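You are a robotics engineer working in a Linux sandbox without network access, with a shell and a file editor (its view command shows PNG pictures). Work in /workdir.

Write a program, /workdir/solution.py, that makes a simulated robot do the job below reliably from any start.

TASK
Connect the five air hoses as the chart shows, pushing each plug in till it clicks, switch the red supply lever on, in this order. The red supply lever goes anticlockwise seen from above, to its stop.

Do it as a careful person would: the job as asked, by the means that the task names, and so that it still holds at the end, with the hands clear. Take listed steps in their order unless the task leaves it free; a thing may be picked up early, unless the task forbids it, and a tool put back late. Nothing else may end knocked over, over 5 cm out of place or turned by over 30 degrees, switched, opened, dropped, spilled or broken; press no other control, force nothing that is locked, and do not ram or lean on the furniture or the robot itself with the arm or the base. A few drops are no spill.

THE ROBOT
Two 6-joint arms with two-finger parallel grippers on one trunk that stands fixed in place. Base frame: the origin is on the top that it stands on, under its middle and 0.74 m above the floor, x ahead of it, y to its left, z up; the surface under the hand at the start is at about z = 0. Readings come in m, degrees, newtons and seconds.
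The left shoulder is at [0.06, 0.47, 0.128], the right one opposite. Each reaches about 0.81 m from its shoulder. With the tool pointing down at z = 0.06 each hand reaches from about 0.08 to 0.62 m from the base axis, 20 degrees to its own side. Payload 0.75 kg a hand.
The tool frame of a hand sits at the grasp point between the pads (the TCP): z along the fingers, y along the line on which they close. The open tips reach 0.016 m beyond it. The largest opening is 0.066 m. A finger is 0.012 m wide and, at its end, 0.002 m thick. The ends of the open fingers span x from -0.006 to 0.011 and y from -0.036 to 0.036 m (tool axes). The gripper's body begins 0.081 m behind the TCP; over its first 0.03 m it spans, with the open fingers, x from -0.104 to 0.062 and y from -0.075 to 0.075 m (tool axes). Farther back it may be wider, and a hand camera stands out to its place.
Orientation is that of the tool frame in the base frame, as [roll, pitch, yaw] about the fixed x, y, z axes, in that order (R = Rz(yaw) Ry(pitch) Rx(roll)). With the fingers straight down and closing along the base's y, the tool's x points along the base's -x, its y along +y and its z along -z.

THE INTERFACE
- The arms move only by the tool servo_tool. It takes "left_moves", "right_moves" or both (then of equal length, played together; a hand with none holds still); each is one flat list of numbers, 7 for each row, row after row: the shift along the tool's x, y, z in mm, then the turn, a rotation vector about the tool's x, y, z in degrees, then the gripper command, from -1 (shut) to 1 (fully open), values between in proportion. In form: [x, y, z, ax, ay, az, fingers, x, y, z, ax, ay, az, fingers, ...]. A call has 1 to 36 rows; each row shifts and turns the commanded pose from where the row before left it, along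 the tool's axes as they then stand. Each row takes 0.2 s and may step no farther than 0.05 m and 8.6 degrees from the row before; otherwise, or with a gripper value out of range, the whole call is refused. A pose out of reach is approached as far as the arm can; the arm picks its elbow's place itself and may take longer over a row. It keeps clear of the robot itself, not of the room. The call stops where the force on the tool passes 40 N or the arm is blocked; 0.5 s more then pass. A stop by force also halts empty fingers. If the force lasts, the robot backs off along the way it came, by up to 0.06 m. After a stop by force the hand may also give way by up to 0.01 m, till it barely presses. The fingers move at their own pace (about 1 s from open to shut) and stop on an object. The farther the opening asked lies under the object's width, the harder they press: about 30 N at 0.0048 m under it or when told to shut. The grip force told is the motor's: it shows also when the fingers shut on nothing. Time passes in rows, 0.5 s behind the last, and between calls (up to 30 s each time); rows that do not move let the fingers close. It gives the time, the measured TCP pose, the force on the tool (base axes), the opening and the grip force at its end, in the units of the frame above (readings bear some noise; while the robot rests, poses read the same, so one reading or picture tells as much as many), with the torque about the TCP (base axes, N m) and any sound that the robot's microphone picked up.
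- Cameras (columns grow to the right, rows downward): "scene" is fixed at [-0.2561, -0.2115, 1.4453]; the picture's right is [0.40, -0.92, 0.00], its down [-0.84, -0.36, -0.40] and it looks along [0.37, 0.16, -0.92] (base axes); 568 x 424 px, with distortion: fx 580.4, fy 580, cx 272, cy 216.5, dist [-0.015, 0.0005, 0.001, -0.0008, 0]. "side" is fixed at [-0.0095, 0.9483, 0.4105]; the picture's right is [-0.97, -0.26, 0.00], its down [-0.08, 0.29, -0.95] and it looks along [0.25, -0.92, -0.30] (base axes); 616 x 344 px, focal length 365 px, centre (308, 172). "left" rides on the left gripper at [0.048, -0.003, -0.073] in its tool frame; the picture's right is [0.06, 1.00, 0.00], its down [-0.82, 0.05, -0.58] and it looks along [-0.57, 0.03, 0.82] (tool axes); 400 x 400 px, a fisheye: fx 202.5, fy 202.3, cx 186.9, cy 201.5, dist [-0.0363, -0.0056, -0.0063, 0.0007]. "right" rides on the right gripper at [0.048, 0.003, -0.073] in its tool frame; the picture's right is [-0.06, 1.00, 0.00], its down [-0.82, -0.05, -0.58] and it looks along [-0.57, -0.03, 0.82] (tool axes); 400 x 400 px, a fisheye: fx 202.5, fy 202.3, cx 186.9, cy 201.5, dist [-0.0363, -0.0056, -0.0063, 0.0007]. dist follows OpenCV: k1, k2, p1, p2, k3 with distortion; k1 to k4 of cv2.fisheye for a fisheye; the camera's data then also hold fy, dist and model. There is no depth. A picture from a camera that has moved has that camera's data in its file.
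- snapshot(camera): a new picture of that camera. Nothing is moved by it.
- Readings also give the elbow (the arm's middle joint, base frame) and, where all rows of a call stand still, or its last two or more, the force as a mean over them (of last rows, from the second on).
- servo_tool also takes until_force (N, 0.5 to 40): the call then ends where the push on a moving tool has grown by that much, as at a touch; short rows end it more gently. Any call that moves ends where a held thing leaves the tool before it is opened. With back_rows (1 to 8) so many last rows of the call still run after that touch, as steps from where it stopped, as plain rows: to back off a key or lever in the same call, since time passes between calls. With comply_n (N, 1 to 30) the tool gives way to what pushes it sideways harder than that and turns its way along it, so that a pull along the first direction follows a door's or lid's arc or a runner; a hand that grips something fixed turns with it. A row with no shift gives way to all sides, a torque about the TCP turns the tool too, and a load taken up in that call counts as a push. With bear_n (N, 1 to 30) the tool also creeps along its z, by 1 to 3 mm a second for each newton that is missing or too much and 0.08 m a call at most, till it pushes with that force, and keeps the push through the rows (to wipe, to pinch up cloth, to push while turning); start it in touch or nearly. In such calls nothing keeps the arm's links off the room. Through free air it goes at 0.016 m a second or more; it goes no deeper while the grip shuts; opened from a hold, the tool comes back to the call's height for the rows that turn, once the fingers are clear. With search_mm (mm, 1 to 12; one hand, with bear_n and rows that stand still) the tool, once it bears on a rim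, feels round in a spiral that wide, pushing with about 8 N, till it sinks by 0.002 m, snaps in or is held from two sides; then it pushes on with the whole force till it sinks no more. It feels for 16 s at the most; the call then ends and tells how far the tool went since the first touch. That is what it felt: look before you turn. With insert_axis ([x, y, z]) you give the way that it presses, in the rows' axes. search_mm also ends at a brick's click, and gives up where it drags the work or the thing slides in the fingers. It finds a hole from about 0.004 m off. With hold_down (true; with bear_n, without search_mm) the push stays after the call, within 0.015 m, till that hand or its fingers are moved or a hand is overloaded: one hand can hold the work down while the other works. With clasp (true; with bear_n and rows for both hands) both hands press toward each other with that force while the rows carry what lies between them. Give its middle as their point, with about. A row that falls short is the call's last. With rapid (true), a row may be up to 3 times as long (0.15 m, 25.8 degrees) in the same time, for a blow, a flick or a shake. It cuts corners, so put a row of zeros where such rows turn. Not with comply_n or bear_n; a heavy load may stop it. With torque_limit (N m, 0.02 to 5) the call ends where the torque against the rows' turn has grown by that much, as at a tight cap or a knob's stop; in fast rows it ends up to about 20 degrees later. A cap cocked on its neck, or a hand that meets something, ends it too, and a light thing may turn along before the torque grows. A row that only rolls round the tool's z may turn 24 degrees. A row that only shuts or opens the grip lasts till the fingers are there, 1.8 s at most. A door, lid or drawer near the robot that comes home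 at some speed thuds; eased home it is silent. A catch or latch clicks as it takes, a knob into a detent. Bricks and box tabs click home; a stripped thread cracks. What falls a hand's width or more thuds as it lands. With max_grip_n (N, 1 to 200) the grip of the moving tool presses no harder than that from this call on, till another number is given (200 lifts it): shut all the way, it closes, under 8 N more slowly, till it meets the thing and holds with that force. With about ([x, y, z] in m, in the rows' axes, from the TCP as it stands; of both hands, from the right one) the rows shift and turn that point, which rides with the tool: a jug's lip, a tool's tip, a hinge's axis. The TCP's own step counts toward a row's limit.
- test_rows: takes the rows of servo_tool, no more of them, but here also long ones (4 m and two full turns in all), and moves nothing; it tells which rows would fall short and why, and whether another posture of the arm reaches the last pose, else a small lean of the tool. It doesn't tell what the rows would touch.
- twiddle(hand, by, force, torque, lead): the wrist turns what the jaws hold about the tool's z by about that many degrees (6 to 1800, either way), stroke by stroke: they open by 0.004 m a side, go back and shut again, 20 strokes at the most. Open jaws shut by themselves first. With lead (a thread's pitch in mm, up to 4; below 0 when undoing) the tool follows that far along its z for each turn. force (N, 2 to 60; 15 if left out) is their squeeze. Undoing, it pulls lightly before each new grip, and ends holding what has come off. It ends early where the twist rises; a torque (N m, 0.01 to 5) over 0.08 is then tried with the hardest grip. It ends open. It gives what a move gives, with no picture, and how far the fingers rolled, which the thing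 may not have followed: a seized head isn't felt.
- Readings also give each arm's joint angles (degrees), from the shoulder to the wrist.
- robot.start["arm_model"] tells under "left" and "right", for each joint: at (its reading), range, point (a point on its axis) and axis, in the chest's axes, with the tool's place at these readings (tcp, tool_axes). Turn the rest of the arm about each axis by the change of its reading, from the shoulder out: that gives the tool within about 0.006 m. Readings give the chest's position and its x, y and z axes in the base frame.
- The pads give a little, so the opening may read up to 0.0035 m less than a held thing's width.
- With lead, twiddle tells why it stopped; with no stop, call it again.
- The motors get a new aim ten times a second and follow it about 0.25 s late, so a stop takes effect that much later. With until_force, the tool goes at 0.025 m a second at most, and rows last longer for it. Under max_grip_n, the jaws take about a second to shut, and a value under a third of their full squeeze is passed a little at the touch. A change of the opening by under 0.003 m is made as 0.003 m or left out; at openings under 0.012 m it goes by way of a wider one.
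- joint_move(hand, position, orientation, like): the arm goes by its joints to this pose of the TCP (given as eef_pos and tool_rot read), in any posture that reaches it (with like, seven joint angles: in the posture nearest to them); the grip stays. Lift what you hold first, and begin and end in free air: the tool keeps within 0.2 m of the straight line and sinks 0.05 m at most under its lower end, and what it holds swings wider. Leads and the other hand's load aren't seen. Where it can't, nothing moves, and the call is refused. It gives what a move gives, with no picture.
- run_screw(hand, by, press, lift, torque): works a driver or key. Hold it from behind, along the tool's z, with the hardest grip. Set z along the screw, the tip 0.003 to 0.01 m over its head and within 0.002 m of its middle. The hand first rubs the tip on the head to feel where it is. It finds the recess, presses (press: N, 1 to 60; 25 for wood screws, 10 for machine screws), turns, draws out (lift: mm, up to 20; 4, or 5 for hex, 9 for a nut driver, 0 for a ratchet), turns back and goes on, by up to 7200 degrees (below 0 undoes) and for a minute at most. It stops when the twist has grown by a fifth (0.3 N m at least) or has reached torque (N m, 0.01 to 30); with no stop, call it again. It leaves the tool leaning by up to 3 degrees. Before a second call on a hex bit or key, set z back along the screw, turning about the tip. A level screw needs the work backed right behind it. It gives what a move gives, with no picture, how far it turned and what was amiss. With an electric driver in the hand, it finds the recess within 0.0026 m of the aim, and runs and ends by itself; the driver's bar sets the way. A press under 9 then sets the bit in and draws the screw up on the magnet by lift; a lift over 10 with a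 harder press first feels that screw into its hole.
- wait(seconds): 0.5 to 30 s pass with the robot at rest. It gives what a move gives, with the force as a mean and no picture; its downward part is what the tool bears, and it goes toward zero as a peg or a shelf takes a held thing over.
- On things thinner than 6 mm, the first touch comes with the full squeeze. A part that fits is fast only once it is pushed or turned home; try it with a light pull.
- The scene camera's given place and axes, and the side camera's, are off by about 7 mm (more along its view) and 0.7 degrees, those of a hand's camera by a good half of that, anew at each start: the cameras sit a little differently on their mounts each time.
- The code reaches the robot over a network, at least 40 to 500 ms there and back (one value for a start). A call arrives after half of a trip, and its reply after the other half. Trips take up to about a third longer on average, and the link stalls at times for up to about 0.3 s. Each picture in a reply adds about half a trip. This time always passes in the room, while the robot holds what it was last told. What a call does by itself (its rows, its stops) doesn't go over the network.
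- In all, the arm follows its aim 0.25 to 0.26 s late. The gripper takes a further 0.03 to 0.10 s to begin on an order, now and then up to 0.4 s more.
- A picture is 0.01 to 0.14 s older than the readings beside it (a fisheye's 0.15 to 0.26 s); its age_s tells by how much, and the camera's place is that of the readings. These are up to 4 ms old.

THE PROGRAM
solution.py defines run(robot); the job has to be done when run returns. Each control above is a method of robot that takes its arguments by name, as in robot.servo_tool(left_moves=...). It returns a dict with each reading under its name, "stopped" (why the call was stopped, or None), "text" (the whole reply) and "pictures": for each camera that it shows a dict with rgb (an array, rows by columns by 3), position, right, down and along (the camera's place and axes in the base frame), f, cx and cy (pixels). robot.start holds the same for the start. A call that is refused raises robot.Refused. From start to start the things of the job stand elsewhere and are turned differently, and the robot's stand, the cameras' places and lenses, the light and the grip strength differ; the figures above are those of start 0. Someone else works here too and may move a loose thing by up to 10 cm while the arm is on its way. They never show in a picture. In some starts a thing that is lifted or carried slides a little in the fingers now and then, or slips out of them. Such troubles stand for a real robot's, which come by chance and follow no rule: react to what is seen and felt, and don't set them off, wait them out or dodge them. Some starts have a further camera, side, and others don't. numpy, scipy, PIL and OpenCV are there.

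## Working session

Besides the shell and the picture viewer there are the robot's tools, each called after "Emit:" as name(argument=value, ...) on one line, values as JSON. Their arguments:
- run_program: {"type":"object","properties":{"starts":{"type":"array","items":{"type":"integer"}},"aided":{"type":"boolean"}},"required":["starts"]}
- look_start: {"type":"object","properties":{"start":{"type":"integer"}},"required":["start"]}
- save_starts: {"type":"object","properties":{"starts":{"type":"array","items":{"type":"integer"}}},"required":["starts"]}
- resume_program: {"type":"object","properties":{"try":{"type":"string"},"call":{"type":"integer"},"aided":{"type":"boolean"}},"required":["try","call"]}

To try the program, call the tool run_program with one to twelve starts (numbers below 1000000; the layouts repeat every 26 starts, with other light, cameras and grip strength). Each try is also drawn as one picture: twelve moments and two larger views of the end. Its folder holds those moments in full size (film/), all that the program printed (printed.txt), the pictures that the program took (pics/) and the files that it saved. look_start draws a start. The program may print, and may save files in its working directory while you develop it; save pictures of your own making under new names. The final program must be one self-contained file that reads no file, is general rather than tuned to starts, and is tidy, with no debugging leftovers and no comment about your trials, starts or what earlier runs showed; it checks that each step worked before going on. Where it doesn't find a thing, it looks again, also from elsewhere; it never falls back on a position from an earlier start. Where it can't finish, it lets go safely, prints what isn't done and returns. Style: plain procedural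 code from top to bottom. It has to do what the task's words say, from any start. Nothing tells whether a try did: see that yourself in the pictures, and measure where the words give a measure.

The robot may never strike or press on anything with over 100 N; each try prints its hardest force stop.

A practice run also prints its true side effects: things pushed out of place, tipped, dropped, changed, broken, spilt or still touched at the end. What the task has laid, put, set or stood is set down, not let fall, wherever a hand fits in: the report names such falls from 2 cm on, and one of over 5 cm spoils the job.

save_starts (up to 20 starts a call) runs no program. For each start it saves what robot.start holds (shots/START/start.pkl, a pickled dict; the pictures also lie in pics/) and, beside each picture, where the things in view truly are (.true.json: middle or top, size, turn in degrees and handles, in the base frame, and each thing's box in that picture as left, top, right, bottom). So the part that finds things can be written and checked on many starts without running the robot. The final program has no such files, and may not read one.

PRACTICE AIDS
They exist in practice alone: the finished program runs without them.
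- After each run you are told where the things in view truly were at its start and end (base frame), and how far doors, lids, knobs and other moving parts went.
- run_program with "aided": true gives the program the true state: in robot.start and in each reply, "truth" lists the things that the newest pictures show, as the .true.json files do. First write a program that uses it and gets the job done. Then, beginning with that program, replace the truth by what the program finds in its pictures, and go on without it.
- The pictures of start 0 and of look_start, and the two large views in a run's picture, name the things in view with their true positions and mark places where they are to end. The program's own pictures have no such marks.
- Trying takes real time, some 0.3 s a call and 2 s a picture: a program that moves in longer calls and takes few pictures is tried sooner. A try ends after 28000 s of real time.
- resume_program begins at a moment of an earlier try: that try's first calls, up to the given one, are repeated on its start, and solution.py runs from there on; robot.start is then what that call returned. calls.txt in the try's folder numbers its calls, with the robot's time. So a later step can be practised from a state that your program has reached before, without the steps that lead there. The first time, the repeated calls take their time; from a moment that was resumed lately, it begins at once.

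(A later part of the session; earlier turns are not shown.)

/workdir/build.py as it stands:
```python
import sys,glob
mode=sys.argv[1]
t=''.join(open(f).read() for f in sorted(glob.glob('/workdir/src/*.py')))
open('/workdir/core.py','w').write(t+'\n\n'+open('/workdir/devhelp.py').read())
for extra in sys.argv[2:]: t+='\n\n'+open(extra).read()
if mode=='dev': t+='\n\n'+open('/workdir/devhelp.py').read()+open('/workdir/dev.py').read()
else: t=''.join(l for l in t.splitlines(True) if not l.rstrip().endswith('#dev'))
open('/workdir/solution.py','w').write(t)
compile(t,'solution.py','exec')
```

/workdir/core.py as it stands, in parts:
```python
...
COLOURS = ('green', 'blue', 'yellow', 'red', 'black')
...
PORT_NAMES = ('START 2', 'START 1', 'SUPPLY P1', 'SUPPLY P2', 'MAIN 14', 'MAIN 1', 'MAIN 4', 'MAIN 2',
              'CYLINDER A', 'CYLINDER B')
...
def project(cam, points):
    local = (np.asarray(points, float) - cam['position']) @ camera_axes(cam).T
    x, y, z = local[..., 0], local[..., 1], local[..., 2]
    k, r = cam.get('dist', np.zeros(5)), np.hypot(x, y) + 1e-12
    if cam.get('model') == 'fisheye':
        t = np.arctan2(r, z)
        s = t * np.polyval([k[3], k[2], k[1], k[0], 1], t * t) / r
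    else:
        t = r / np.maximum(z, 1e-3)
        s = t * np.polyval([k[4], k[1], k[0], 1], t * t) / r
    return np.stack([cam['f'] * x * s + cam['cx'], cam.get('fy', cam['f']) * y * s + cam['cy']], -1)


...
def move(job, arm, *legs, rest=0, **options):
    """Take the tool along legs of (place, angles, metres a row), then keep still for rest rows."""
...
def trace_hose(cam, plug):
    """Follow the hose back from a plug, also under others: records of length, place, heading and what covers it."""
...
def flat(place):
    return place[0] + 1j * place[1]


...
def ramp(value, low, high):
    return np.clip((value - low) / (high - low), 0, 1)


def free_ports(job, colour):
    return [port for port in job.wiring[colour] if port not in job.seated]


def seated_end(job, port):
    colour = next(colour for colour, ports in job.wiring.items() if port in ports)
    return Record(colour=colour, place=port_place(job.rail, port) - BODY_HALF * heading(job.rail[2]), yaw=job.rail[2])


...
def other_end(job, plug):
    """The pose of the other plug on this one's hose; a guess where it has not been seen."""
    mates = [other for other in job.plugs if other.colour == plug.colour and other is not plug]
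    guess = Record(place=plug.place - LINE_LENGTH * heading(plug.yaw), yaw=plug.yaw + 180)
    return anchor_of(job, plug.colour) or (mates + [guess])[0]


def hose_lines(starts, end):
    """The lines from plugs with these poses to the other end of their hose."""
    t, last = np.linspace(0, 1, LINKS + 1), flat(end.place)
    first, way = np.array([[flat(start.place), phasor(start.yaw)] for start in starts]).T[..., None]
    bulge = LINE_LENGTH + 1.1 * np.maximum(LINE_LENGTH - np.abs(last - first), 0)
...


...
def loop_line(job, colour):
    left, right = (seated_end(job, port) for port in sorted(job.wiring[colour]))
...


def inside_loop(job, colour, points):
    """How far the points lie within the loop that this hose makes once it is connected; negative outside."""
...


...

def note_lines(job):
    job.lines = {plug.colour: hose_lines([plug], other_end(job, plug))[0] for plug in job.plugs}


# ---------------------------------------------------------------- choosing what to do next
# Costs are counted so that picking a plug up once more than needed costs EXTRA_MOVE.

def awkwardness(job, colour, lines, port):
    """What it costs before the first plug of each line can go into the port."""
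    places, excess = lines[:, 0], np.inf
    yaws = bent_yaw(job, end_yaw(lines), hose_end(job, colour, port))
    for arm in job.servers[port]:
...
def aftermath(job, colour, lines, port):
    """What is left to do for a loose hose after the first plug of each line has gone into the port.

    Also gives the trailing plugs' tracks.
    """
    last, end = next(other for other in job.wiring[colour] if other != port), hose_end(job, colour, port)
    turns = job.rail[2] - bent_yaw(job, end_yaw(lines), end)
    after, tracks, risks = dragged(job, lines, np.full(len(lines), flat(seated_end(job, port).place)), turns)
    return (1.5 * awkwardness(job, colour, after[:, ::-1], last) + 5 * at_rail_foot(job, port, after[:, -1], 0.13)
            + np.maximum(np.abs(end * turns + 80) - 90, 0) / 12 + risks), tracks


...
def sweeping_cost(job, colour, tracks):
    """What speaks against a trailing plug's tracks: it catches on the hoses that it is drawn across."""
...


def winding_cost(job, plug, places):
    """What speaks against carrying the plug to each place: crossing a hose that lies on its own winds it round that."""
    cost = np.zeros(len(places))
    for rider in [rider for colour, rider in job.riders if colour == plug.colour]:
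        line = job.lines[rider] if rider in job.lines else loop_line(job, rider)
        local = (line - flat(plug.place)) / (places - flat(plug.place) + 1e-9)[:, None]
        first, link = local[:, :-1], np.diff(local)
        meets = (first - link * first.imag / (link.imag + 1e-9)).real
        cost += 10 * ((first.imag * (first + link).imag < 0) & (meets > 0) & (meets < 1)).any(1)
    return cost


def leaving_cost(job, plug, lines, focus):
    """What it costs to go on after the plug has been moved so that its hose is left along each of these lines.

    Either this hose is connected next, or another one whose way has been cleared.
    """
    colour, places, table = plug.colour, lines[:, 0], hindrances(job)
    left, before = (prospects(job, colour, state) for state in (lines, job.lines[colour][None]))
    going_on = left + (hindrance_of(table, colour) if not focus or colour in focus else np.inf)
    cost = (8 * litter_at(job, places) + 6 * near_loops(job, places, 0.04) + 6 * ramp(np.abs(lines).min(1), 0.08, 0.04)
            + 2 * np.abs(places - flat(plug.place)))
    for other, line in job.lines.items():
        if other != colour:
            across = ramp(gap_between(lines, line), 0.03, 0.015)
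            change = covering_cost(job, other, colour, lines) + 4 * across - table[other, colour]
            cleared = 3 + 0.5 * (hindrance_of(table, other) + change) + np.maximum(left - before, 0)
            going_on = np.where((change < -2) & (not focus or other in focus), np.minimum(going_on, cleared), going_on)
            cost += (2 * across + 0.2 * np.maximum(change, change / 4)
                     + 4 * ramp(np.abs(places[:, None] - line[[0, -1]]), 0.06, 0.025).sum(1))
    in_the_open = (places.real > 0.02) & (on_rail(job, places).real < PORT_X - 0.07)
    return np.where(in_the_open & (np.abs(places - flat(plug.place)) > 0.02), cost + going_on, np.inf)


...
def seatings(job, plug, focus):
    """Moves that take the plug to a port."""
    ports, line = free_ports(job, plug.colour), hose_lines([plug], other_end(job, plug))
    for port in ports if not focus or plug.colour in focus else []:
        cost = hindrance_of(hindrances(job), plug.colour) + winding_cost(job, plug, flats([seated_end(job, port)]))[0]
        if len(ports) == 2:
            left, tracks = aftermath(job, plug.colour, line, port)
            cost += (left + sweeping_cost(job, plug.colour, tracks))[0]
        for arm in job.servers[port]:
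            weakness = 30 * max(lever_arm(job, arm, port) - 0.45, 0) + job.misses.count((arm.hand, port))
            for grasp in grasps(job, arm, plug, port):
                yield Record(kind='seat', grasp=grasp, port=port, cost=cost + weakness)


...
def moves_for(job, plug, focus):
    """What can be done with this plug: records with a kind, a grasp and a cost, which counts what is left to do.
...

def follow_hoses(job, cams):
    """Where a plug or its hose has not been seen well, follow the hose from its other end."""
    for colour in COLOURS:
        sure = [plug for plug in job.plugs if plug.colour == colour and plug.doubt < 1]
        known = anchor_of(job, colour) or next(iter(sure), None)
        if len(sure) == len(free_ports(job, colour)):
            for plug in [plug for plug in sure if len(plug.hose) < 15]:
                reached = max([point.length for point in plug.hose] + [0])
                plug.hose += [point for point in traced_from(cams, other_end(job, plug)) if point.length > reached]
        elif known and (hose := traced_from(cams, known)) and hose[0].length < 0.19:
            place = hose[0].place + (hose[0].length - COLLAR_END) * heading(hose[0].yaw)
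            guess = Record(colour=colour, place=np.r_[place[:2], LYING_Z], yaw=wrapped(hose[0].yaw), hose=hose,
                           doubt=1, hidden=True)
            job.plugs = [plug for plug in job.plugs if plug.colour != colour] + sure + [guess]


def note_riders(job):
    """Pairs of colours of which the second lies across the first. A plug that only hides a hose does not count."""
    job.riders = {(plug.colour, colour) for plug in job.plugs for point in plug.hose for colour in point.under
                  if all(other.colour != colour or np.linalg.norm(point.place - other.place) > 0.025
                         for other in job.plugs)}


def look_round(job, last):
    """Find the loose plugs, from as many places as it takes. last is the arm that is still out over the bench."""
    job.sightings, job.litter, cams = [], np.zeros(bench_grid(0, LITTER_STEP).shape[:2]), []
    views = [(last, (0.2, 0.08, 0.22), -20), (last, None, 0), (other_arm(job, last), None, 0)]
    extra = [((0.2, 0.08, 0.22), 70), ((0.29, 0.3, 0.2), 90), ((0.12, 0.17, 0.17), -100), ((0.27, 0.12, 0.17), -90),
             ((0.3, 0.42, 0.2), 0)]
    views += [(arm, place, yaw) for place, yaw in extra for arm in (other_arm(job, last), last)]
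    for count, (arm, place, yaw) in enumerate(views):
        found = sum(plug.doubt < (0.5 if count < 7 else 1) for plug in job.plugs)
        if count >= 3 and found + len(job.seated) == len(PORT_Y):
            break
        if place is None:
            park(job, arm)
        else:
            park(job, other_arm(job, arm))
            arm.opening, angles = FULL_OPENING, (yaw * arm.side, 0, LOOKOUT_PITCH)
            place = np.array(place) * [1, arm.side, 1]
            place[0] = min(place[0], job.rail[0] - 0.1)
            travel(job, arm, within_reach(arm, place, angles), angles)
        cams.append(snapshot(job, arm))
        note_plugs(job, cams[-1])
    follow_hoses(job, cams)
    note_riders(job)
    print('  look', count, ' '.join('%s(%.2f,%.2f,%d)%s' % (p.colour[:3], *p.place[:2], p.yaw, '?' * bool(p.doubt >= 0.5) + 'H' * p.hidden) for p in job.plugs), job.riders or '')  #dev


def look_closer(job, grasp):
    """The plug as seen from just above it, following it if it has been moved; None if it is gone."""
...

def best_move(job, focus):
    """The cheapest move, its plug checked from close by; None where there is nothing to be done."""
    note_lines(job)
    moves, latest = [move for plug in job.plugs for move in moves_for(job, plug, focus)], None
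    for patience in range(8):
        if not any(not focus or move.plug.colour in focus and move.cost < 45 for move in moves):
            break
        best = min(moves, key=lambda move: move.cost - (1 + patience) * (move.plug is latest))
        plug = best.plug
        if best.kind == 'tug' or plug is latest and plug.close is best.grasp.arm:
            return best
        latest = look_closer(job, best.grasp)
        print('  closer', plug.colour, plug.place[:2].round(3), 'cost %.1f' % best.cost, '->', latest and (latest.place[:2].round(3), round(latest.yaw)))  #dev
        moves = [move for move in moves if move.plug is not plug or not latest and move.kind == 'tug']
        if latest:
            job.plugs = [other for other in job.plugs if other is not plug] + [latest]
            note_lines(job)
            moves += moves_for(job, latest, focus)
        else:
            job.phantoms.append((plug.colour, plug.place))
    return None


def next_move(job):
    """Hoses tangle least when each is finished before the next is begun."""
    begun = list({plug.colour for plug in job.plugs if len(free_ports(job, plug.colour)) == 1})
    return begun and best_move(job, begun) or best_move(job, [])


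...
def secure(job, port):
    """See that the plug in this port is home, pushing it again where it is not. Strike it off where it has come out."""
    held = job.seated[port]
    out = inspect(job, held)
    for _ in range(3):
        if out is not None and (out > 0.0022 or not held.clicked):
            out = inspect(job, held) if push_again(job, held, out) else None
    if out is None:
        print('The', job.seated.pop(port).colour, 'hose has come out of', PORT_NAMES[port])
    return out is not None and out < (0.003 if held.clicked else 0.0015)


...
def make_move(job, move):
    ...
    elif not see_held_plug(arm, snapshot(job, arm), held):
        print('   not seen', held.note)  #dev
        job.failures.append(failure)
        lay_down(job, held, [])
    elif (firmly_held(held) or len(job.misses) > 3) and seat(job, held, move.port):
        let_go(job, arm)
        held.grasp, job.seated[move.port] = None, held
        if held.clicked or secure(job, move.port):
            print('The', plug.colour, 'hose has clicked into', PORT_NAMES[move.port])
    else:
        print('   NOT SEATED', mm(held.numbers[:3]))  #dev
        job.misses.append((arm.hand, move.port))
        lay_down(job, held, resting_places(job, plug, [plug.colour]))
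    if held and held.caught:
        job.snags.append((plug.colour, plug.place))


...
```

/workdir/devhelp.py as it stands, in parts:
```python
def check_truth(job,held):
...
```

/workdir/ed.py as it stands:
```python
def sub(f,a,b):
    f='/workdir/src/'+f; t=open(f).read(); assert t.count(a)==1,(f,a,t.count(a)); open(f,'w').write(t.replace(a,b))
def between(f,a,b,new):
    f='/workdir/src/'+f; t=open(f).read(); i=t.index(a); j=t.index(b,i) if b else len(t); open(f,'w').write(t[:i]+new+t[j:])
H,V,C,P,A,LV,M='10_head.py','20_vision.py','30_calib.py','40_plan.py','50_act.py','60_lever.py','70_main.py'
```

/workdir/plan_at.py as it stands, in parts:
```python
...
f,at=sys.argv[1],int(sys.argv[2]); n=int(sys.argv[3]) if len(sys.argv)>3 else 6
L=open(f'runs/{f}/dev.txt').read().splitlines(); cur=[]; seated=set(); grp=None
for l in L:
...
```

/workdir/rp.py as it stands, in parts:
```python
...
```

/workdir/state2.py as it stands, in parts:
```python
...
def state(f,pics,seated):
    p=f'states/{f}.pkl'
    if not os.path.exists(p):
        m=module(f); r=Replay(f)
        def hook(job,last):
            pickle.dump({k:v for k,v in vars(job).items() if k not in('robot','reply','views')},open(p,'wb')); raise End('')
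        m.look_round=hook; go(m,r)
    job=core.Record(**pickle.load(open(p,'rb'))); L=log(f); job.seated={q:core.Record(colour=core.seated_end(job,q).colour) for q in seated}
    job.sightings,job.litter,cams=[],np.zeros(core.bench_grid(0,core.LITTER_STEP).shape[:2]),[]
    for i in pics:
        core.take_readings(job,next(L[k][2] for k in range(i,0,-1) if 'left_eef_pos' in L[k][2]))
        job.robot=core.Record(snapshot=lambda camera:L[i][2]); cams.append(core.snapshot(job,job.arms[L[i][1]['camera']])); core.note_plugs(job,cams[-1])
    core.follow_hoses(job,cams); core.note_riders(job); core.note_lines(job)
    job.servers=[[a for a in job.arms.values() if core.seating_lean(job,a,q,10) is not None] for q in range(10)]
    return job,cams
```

View /workdir/v/a.png

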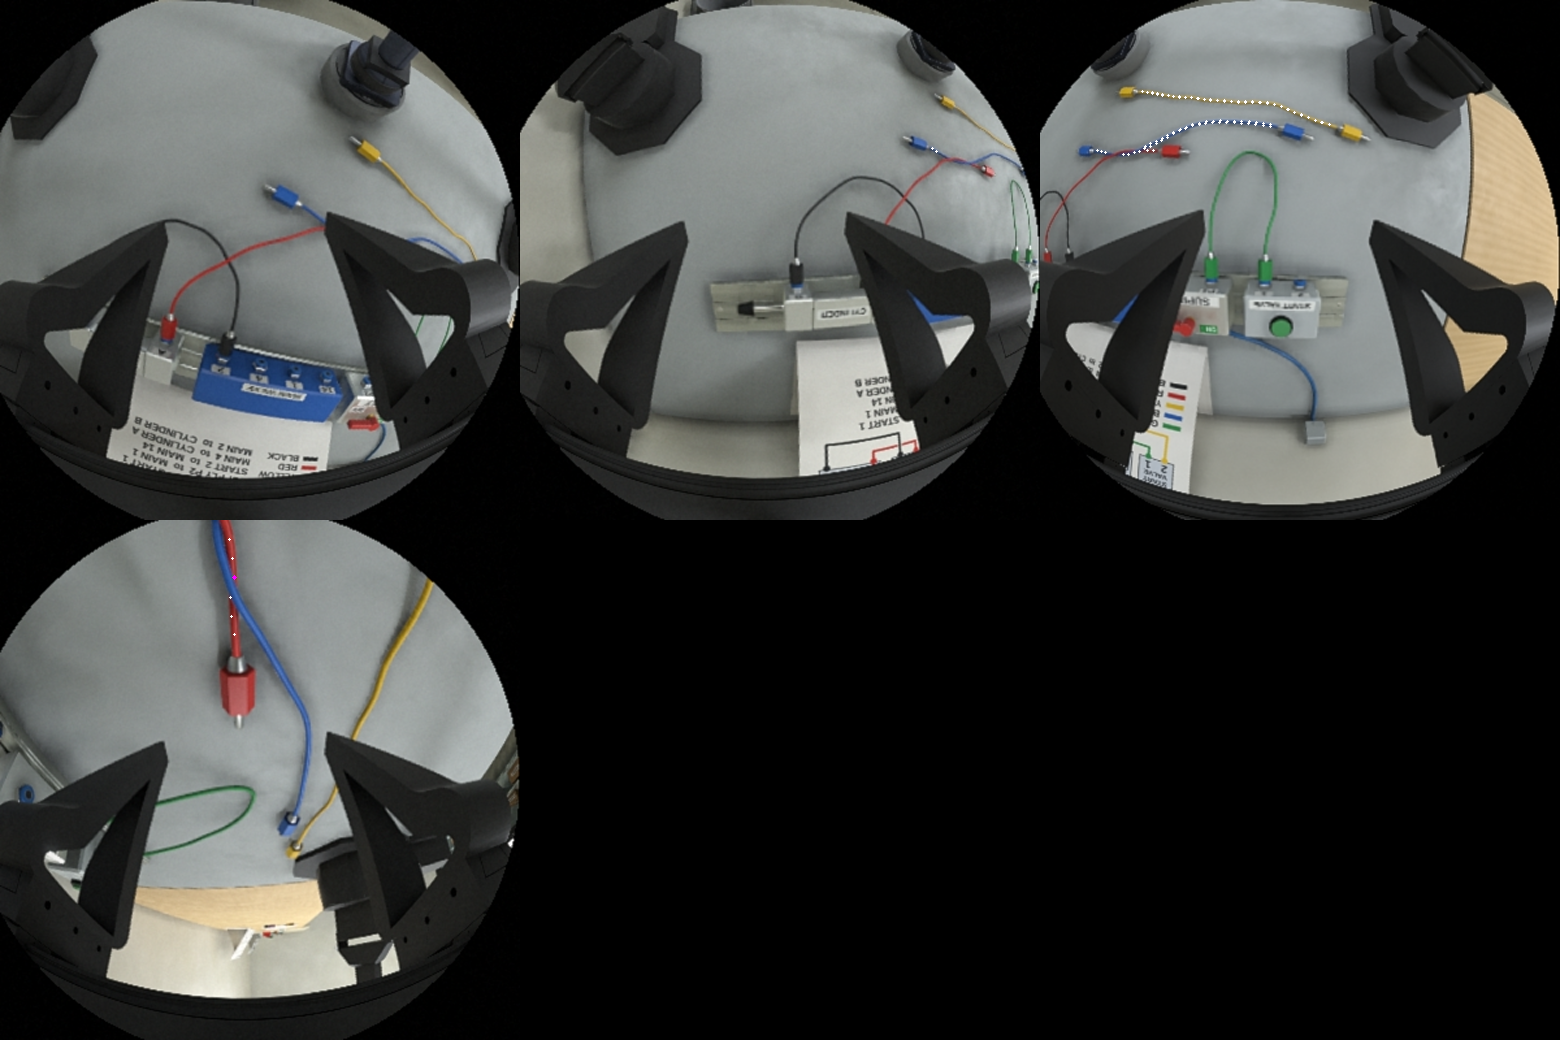

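```bash
cd /workdir && cat > t81.py <<'EOF'
# executed moves of hoses with riders: old winding test against the one with the rider's line drawn out
from core import *; import sys,re,os
from state2 import state
def wind(job,plug,places,ext):
    cost=np.zeros(len(places))
    for rider in [r for c,r in job.riders if c==plug.colour]:
        line=job.lines[rider] if rider in job.lines else loop_line(job,rider)
        if ext and rider in job.lines:
            a,b=line[0]-line[3],line[-1]-line[-4]
            line=np.r_[line[0]+0.3*a/abs(a),line,line[-1]+0.3*b/abs(b)]
        local=(line-flat(plug.place))/(places-flat(plug.place)+1e-9)[:,None]
        first,link=local[:,:-1],np.diff(local)
        meets=(first-link*first.imag/(link.imag+1e-9)).real
        cost+=((first.imag*(first+link).imag<0)&(meets>0)&(meets<1)).any(1)
    return cost
for f in sorted(d for d in os.listdir('runs') if re.match('02[4-7]_',d)):
    L=open(f'runs/{f}/dev.txt').read().splitlines(); cur=[]; seated=set(); grp=None; rid=set()
    for l in L:
        s=l.strip()
        if s.startswith('[pic'): cur.append(int(s.split()[1])); last=cur[-1]
        elif s.startswith('look'):
            grp=cur[-int(s.split()[1]):]; st=sorted(seated); cur=[]; rid=eval(s[s.index('{'):]) if '{' in s else set()
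            plugs=[Record(colour=next(c for c in COLOURS if c.startswith(m[0])),place=np.array([float(m[1]),float(m[2]),.008]),yaw=float(m[3])) for m in re.findall(r'(\w\w\w)\((\S+?),(\S+?),(\S+?)\)',s)]
        elif 'clicked into' in s: seated.add(PORT_NAMES.index(s.split('into ')[1]))
        elif 'come out of' in s: seated.discard(PORT_NAMES.index(s.split('out of ')[1]))
        elif m:=re.match(r'\d+ (left|right) (\w+) \[\s*(\S+)\s+(\S+)\s*\].*-> (.*)',s):
            col=m[2]
            if not any(c==col for c,_ in rid) or 'TUG' in m[5]: continue
            at=np.array([float(m[3]),float(m[4]),.008])
            lay=int(f.split('start')[1])%26
            rail=np.array([.369 if lay in(2,3,24) else .319 if lay==12 else .419,.119 if lay in(3,18,20) else .169,0])
            job=Record(rail=rail,plugs=plugs,riders=rid,wiring=dict(green=(1,2),blue=(3,5),yellow=(0,4),red=(6,8),black=(7,9)),seated={q:1 for q in st})
            note_lines(job)
            plug=min((p for p in plugs if p.colour==col),key=lambda p:np.linalg.norm(p.place-at))
            name=m[5].replace('PINNED','').strip()
            to=flat(seated_end(job,PORT_NAMES.index(name)).place) if name in PORT_NAMES else complex(*map(float,re.findall(r'-?\d*\.\d*',name)[:2]))
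            print(f,'#%d'%last,col,at[:2],name[:32],'last' if len(free_ports(job,col))==1 else 'first',[r+('' if r in job.lines else '(loop)') for c,r in rid if c==col],wind(job,plug,np.array([to]),0),wind(job,plug,np.array([to]),1))
EOF
python3 t81.py
```

```text
024_start40 #359 blue [0.23 0.05] (array([0.17, 0.29]), 59) first ['black'] [0.] [0.]
024_start40 #435 red [0.128 0.067] MAIN 4 first ['black(loop)'] [0.] [0.]
024_start40 #475 blue [ 0.242 -0.054] (array([ 0.05, -0.15]), -89) first ['yellow(loop)'] [0.] [0.]
024_start55 #1063 blue [ 0.142 -0.033] SUPPLY P2 first ['black(loop)'] [0.] [0.]
024_start66 #175 blue [ 0.304 -0.093] (array([0.23, 0.05]), 85) first ['black'] [0.] [0.]
024_start66 #195 blue [0.23  0.048] SUPPLY P2 first ['black'] [0.] [0.]
024_start76 #169 yellow [ 0.175 -0.03 ] (array([ 0.11, -0.15]), -67) first ['green'] [0.] [0.]
024_start76 #361 yellow [0.112 0.128] (array([ 0.08, -0.19]), 134) first ['red'] [1.] [1.]
024_start76 #545 yellow [ 0.101 -0.272] (array([ 0.14, -0.03]), 77) first ['red(loop)'] [0.] [0.]
024_start78 #189 black [ 0.289 -0.304] CYLINDER B first ['blue'] [0.] [0.]
024_start78 #601 yellow [0.116 0.163] MAIN 14 last ['red'] [0.] [0.]
024_start78 #657 red [0.187 0.161] (array([0.14, 0.05]), -108) first ['yellow(loop)'] [0.] [0.]
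024_start78 #678 red [0.144 0.063] (array([0.2 , 0.01]), -103) first ['yellow(loop)'] [0.] [0.]
024_start78 #698 red [0.201 0.013] CYLINDER A first ['yellow(loop)'] [0.] [0.]
025_start104 #225 black [ 0.289 -0.304] CYLINDER B first ['blue'] [0.] [0.]
025_start118 #195 blue [ 0.303 -0.093] (array([0.23, 0.05]), 85) first ['black'] [0.] [0.]
025_start118 #215 blue [0.229 0.05 ] SUPPLY P2 first ['black'] [0.] [0.]
025_start118 #317 blue [ 0.2  -0.13] (array([ 0.129, -0.011]), -106) last ['black'] [0.] [0.]
025_start128 #248 red [0.185 0.095] (array([0.17, 0.05]), -87) first ['yellow'] [0.] [0.]
026_start109 #499 yellow [ 0.147 -0.037] MAIN 14 first ['black(loop)'] [0.] [0.]
026_start120 #481 red [ 0.217 -0.294] (array([ 0.163, -0.24 ]), -76) last ['black(loop)'] [0.] [0.]
026_start133 #106 black [ 0.221 -0.029] (array([0.05, 0.25]), 61) first ['blue'] [0.] [0.]
026_start133 #682 black [ 0.085 -0.077] MAIN 2 last ['yellow'] [0.] [0.]
026_start133 #722 yellow [ 0.031 -0.081] (array([ 0.14, -0.03]), 93) first ['black(loop)'] [0.] [0.]
026_start133 #776 yellow [ 0.107 -0.053] (array([ 0.14, -0.03]), 59) first ['black(loop)'] [0.] [0.]
026_start133 #797 yellow [ 0.139 -0.025] START 2 first ['black(loop)'] [0.] [0.]
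026_start133 #916 red [0.105 0.111] (array([ 0.14, -0.07]), -68) first ['black(loop)', 'green(loop)'] [0.] [0.]
027_start130 #251 red [ 0.163 -0.19 ] CYLINDER A first ['blue'] [0.] [1.]
027_start130 #331 blue [0.169 0.211] SUPPLY P2 first ['red(loop)'] [0.] [0.]
027_start130 #467 blue [ 0.18  -0.019] MAIN 1 last ['red(loop)'] [0.] [0.]
027_start144 #486 blue [0.201 0.106] SUPPLY P2 last ['black(loop)'] [0.] [0.]
027_start144 #526 red [ 0.183 -0.201] CYLINDER A first ['blue(loop)'] [0.] [0.]
027_start159 #85 black [ 0.22  -0.032] (array([0.05, 0.13]), 97) first ['blue'] [0.] [0.]
027_start159 #561 blue [0.139 0.047] SUPPLY P2 first ['black(loop)'] [0.] [0.]
027_start170 #168 blue [ 0.304 -0.093] (array([0.23, 0.05]), 85) first ['black'] [0.] [0.]
027_start170 #188 blue [0.23  0.048] SUPPLY P2 first ['black'] [0.] [0.]
```

```bash
cd /workdir && cat > e7.py <<'EOF'
from ed import *
sub(P,'''def note_lines(job):
    job.lines = {plug.colour: hose_lines([plug], other_end(job, plug))[0] for plug in job.plugs}
''','''def note_lines(job):
    """Each loose hose's line, and as riders the pairs of colours of which the second lies across the first."""
    job.lines = {plug.colour: hose_lines([plug], other_end(job, plug))[0] for plug in job.plugs}
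    job.riders = job.riders | {
        (plug.colour, colour) for plug in job.plugs for point in plug.hose for colour in point.under
        if all(other.colour != colour or np.linalg.norm(point.place - other.place) > 0.025 for other in job.plugs)}


def riders_on(job, colour):
    return [rider for under, rider in job.riders if under == colour]
''')
between(A,'def note_riders(job):','def look_round','')
sub(A,'''    follow_hoses(job, cams)
    note_riders(job)
''','''    follow_hoses(job, cams)
    job.riders = set()
    note_lines(job)
''')
between(P,'def winding_cost','def leaving_cost','''def winding_cost(job, plug, places):
    """What speaks against carrying the plug to each place: its hose winds round a rider that it sweeps across."""
    cost = np.zeros(len(places))
    for rider in riders_on(job, plug.colour):
        line = job.lines[rider] if rider in job.lines else loop_line(job, rider)
        if rider in job.lines:
            line = np.r_[4 * line[0] - 3 * line[3], line, 4 * line[-1] - 3 * line[-4]]
        local = (line - flat(plug.place)) / (places - flat(plug.place) + 1e-9)[:, None]
        first, link = local[:, :-1], np.diff(local)
        meets = (first - link * first.imag / (link.imag + 1e-9)).real
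        cost += 10 * ((first.imag * (first + link).imag < 0) & (meets > 0) & (meets < 1)).any(1)
    return cost


def pinning_cost(job, colour, lines):
    """What speaks against leaving a hose along each line: it may still be under a connected one that rides on it."""
    return sum(8 * ramp(inside_loop(job, rider, lines).max(1), -0.025, 0.0)
               for rider in riders_on(job, colour) if not free_ports(job, rider))


''')
sub(P,'''            + 2 * np.abs(places - flat(plug.place)))
''','''            + 2 * np.abs(places - flat(plug.place)) + pinning_cost(job, colour, lines))
''')
sub(P,"    Also gives the trailing plugs' tracks.\n    \"\"\"\n    last, end","    Also gives the lines after that and the trailing plugs' tracks.\n    \"\"\"\n    last, end")
sub(P,"/ 12 + risks), tracks","/ 12 + risks), after, tracks")
sub(P,'''            left, tracks = aftermath(job, plug.colour, line, port)
            cost += (left + sweeping_cost(job, plug.colour, tracks))[0]
''','''            left, after, tracks = aftermath(job, plug.colour, line, port)
            cost += (left + pinning_cost(job, plug.colour, after) + sweeping_cost(job, plug.colour, tracks))[0]
''')
between(A,'def best_move','def next_move','''def best_move(job, focus):
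    """The cheapest move, its plug checked from close by; None where there is nothing to be done."""
    moves, unplanned, latest = [], job.plugs, None
    for patience in range(8):
        moves += [move for plug in unplanned for move in moves_for(job, plug, focus)]
        if not any(not focus or move.plug.colour in focus and move.cost < 45 for move in moves):
            break
        best = min(moves, key=lambda move: move.cost - (1 + patience) * (move.plug is latest))
        plug, riders = best.plug, job.riders
        if best.kind == 'tug' or plug is latest and plug.close is best.grasp.arm:
            return best
        latest = look_closer(job, best.grasp)
        if latest:
            job.plugs = [other for other in job.plugs if other is not plug] + [latest]
        else:
            job.phantoms.append((plug.colour, plug.place))
            plug.hidden = True
        note_lines(job)
        print('  closer', plug.colour, plug.place[:2].round(3), 'cost %.1f' % best.cost, '->', latest and (latest.place[:2].round(3), round(latest.yaw)), job.riders - riders or '')  #dev
        unplanned = [latest or plug] if job.riders == riders else job.plugs
        moves = [move for move in moves if move.plug is not plug and job.riders == riders]
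    return None


''')
EOF
python3 e7.py && sed -i 's/core.note_riders(job); /job.riders=set(); /' state2.py && python3 build.py dev && cat > plan2.py <<'EOF'
# like plan_at, but with the closer look at that picture taken in
from core import *; import sys,re,time
from state2 import state
from util import log
f,at=sys.argv[1],int(sys.argv[2]); n=int(sys.argv[3]) if len(sys.argv)>3 else 6
L=open(f'runs/{f}/dev.txt').read().splitlines(); cur=[]; seated=set(); grp=None
for l in L:
    s=l.strip()
    if s.startswith('[pic'):
        if int(s.split()[1])>at: break
        cur.append(int(s.split()[1]))
    elif s.startswith('look'): grp=cur[-int(s.split()[1]):]; st=sorted(seated); cur=[]
    elif 'clicked into' in s: seated.add(PORT_NAMES.index(s.split('into ')[1]))
    elif 'come out of' in s: seated.discard(PORT_NAMES.index(s.split('out of ')[1]))
job,cams=state(f,grp+[at],st); print(grp,st,[(p.colour,p.place[:2].round(2).tolist(),round(p.yaw)) for p in job.plugs],job.riders)
r=job.riders; job2,_=state(f,grp,st); job.riders=job2.riders
for p in job.plugs:
    own=[s for s in job.sightings if s is p]
    if p.hose and np.linalg.norm(p.place[:2]-cams[-1]['position'][:2])<0.08: p.hose=trace_hose(cams[-1],p)
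note_lines(job); print(job2.riders,'->',job.riders)
begun=list({plug.colour for plug in job.plugs if len(free_ports(job, plug.colour)) == 1})
M=sorted((m for p in job.plugs for m in moves_for(job,p,begun)),key=lambda m:m.cost)
seen=set()
for m in M:
    k=(id(m.plug),m.kind,getattr(m,'port',0))
    if k in seen: continue
    seen.add(k); print('%5.1f'%m.cost,m.kind,m.grasp.arm.hand,m.plug.colour,m.plug.place[:2].round(2),PORT_NAMES[m.port] if m.kind=='seat' else (m.spot.place[:2].round(2),round(m.spot.yaw)) if m.kind=='shift' else (m.grasp.place[:2].round(2),m.pull[:2].round(2)))
    if len(seen)>=n: break
EOF
for p in 251 291 331 371; do python3 plan2.py 027_start130 $p 4; done; for p in 526 566; do python3 plan2.py 027_start144 $p 4; done; python3 plan2.py 027_start159 561 4;  python3 plan2.py 026_start109 499 4; python3 plan2.py 026_start133 797 4
```

```text
[245, 248, 249] [1, 2, 7, 9] [('red', [0.16, -0.19], -66), ('blue', [0.17, -0.04], -76), ('yellow', [0.09, 0.03], -104), ('blue', [0.17, 0.29], 62), ('red', [0.2, 0.14], 70), ('yellow', [0.16, 0.37], 77)] {('red', 'blue')}
{('red', 'blue')} -> {('red', 'blue')}
  6.9 seat right red [0.2  0.14] MAIN 4
  8.0 shift right blue [ 0.17 -0.04] (array([ 0.05, -0.15]), -105)
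 10.0 shift left red [0.2  0.14] (array([ 0.26, -0.03]), 59)
 10.6 seat left blue [ 0.17 -0.04] MAIN 1
[285, 288, 289] [1, 2, 7, 8, 9] [('red', [0.2, 0.12], 81), ('blue', [0.18, -0.05], -100), ('yellow', [0.09, 0.03], -104), ('blue', [0.17, 0.29], 74), ('yellow', [0.16, 0.37], 78)] {('red', 'blue')}
set() -> {('red', 'blue')}
  6.8 shift left blue [ 0.18 -0.05] (array([ 0.11, -0.07]), -99)
 10.4 seat right red [0.2  0.12] MAIN 4
 12.5 shift left blue [0.17 0.29] (array([0.23, 0.37]), 48)
 15.9 tug left blue [ 0.18 -0.05] (array([0.16, 0.15]), array([-0.05,  0.04]))
[325, 328, 329] [1, 2, 6, 7, 8, 9] [('blue', [0.17, 0.21], 101), ('blue', [0.18, -0.1], -130), ('yellow', [0.09, 0.03], -103), ('yellow', [0.16, 0.37], 78)] {('blue', 'red')}
{('blue', 'red')} -> {('blue', 'red')}
  4.9 seat left blue [0.17 0.21] SUPPLY P2
  6.7 shift left blue [0.17 0.21] (array([0.17, 0.29]), 57)
 11.0 tug left blue [ 0.18 -0.1 ] (array([0.24, 0.02]), array([-0.06,  0.09]))
 14.2 shift left yellow [0.09 0.03] (array([ 0.05, -0.07]), -139)
[365, 368, 369] [1, 2, 3, 6, 7, 8, 9] [('blue', [0.19, -0.11], -125), ('yellow', [0.09, 0.03], -102), ('yellow', [0.16, 0.37], 77)] {('blue', 'red')}
set() -> {('blue', 'red')}
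 15.6 shift right blue [ 0.19 -0.11] (array([ 0.13, -0.06]), -89)
 20.9 tug left blue [ 0.19 -0.11] (array([ 0.23, -0.04]), array([-0.06,  0.09]))
 22.7 seat left blue [ 0.19 -0.11] MAIN 1
[520, 523, 524] [0, 1, 2, 3, 4, 5, 7, 9] [('red', [0.18, -0.2], -95), ('red', [0.2, 0.14], 114)] {('red', 'blue')}
{('red', 'blue')} -> {('red', 'blue')}
  4.1 shift left red [0.2  0.14] (array([0.14, 0.13]), 62)
  8.8 shift right red [ 0.18 -0.2 ] (array([ 0.23, -0.35]), -86)
  9.6 seat right red [ 0.18 -0.2 ] CYLINDER A
 11.4 tug right red [0.2  0.14] (array([ 0.21, -0.03]), array([-0.12, -0.09]))
[560, 563, 564] [0, 1, 2, 3, 4, 5, 7, 8, 9] [('red', [0.21, 0.14], 105)] set()
set() -> set()
  1.8 seat right red [0.21 0.14] MAIN 4
  3.9 shift left red [0.21 0.14] (array([0.13, 0.07]), 89)
 20.8 tug left red [0.21 0.14] (array([0.22, 0.08]), array([-0.08, -0.13]))
[539, 542, 543, 545, 549, 553, 557] [0, 1, 2, 4, 7, 9] [('blue', [0.14, 0.05], 105), ('blue', [0.22, -0.29], -72), ('red', [0.27, 0.5], 69), ('red', [0.04, 0.24], 83)] {('blue', 'black')}
{('blue', 'black')} -> {('blue', 'black')}
 10.8 shift left blue [0.14 0.05] (array([0.11, 0.21]), 67)
 17.9 shift right blue [ 0.22 -0.29] (array([ 0.11, -0.27]), -60)
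 18.8 tug right blue [ 0.22 -0.29] (array([ 0.2 , -0.21]), array([-0.14,  0.05]))
 21.3 tug right blue [0.14 0.05] (array([ 0.15, -0.01]), array([-0.05, -0.1 ]))
[493, 496, 497] [1, 2, 3, 5, 6, 7, 8, 9] [('yellow', [0.15, -0.04], -92), ('yellow', [0.14, 0.29], 59)] {('yellow', 'black')}
{('yellow', 'black')} -> {('yellow', 'black')}
  3.0 seat left yellow [ 0.15 -0.04] MAIN 14
  4.8 shift left yellow [ 0.15 -0.04] (array([ 0.11, -0.11]), -94)
  9.8 tug left yellow [0.14 0.29] (array([0.1 , 0.22]), array([-0.15, -0.  ]))
 11.1 seat left yellow [0.14 0.29] START 2
[791, 794, 795] [1, 2, 3, 5, 7, 9] [('yellow', [0.14, -0.02], 98), ('red', [0.1, 0.11], -128), ('yellow', [0.17, -0.36], -104), ('red', [0.25, 0.42], 79)] {('red', 'black'), ('yellow', 'black')}
{('yellow', 'black'), ('red', 'black')} -> {('yellow', 'black'), ('red', 'black')}
  7.1 shift left yellow [ 0.14 -0.02] (array([ 0.11, -0.07]), 67)
  8.0 shift right yellow [ 0.17 -0.36] (array([ 0.14, -0.27]), -55)
  8.8 seat left yellow [ 0.14 -0.02] START 2
 11.1 tug right yellow [ 0.14 -0.02] (array([ 0.15, -0.08]), array([-0.05, -0.05]))
```

```bash
cd /workdir && python3 build.py dev && python3 -c "import ast;ast.parse(open('solution.py').read())" && rm -rf src_028 && cp -r src src_028
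```

```text
(no output)
```

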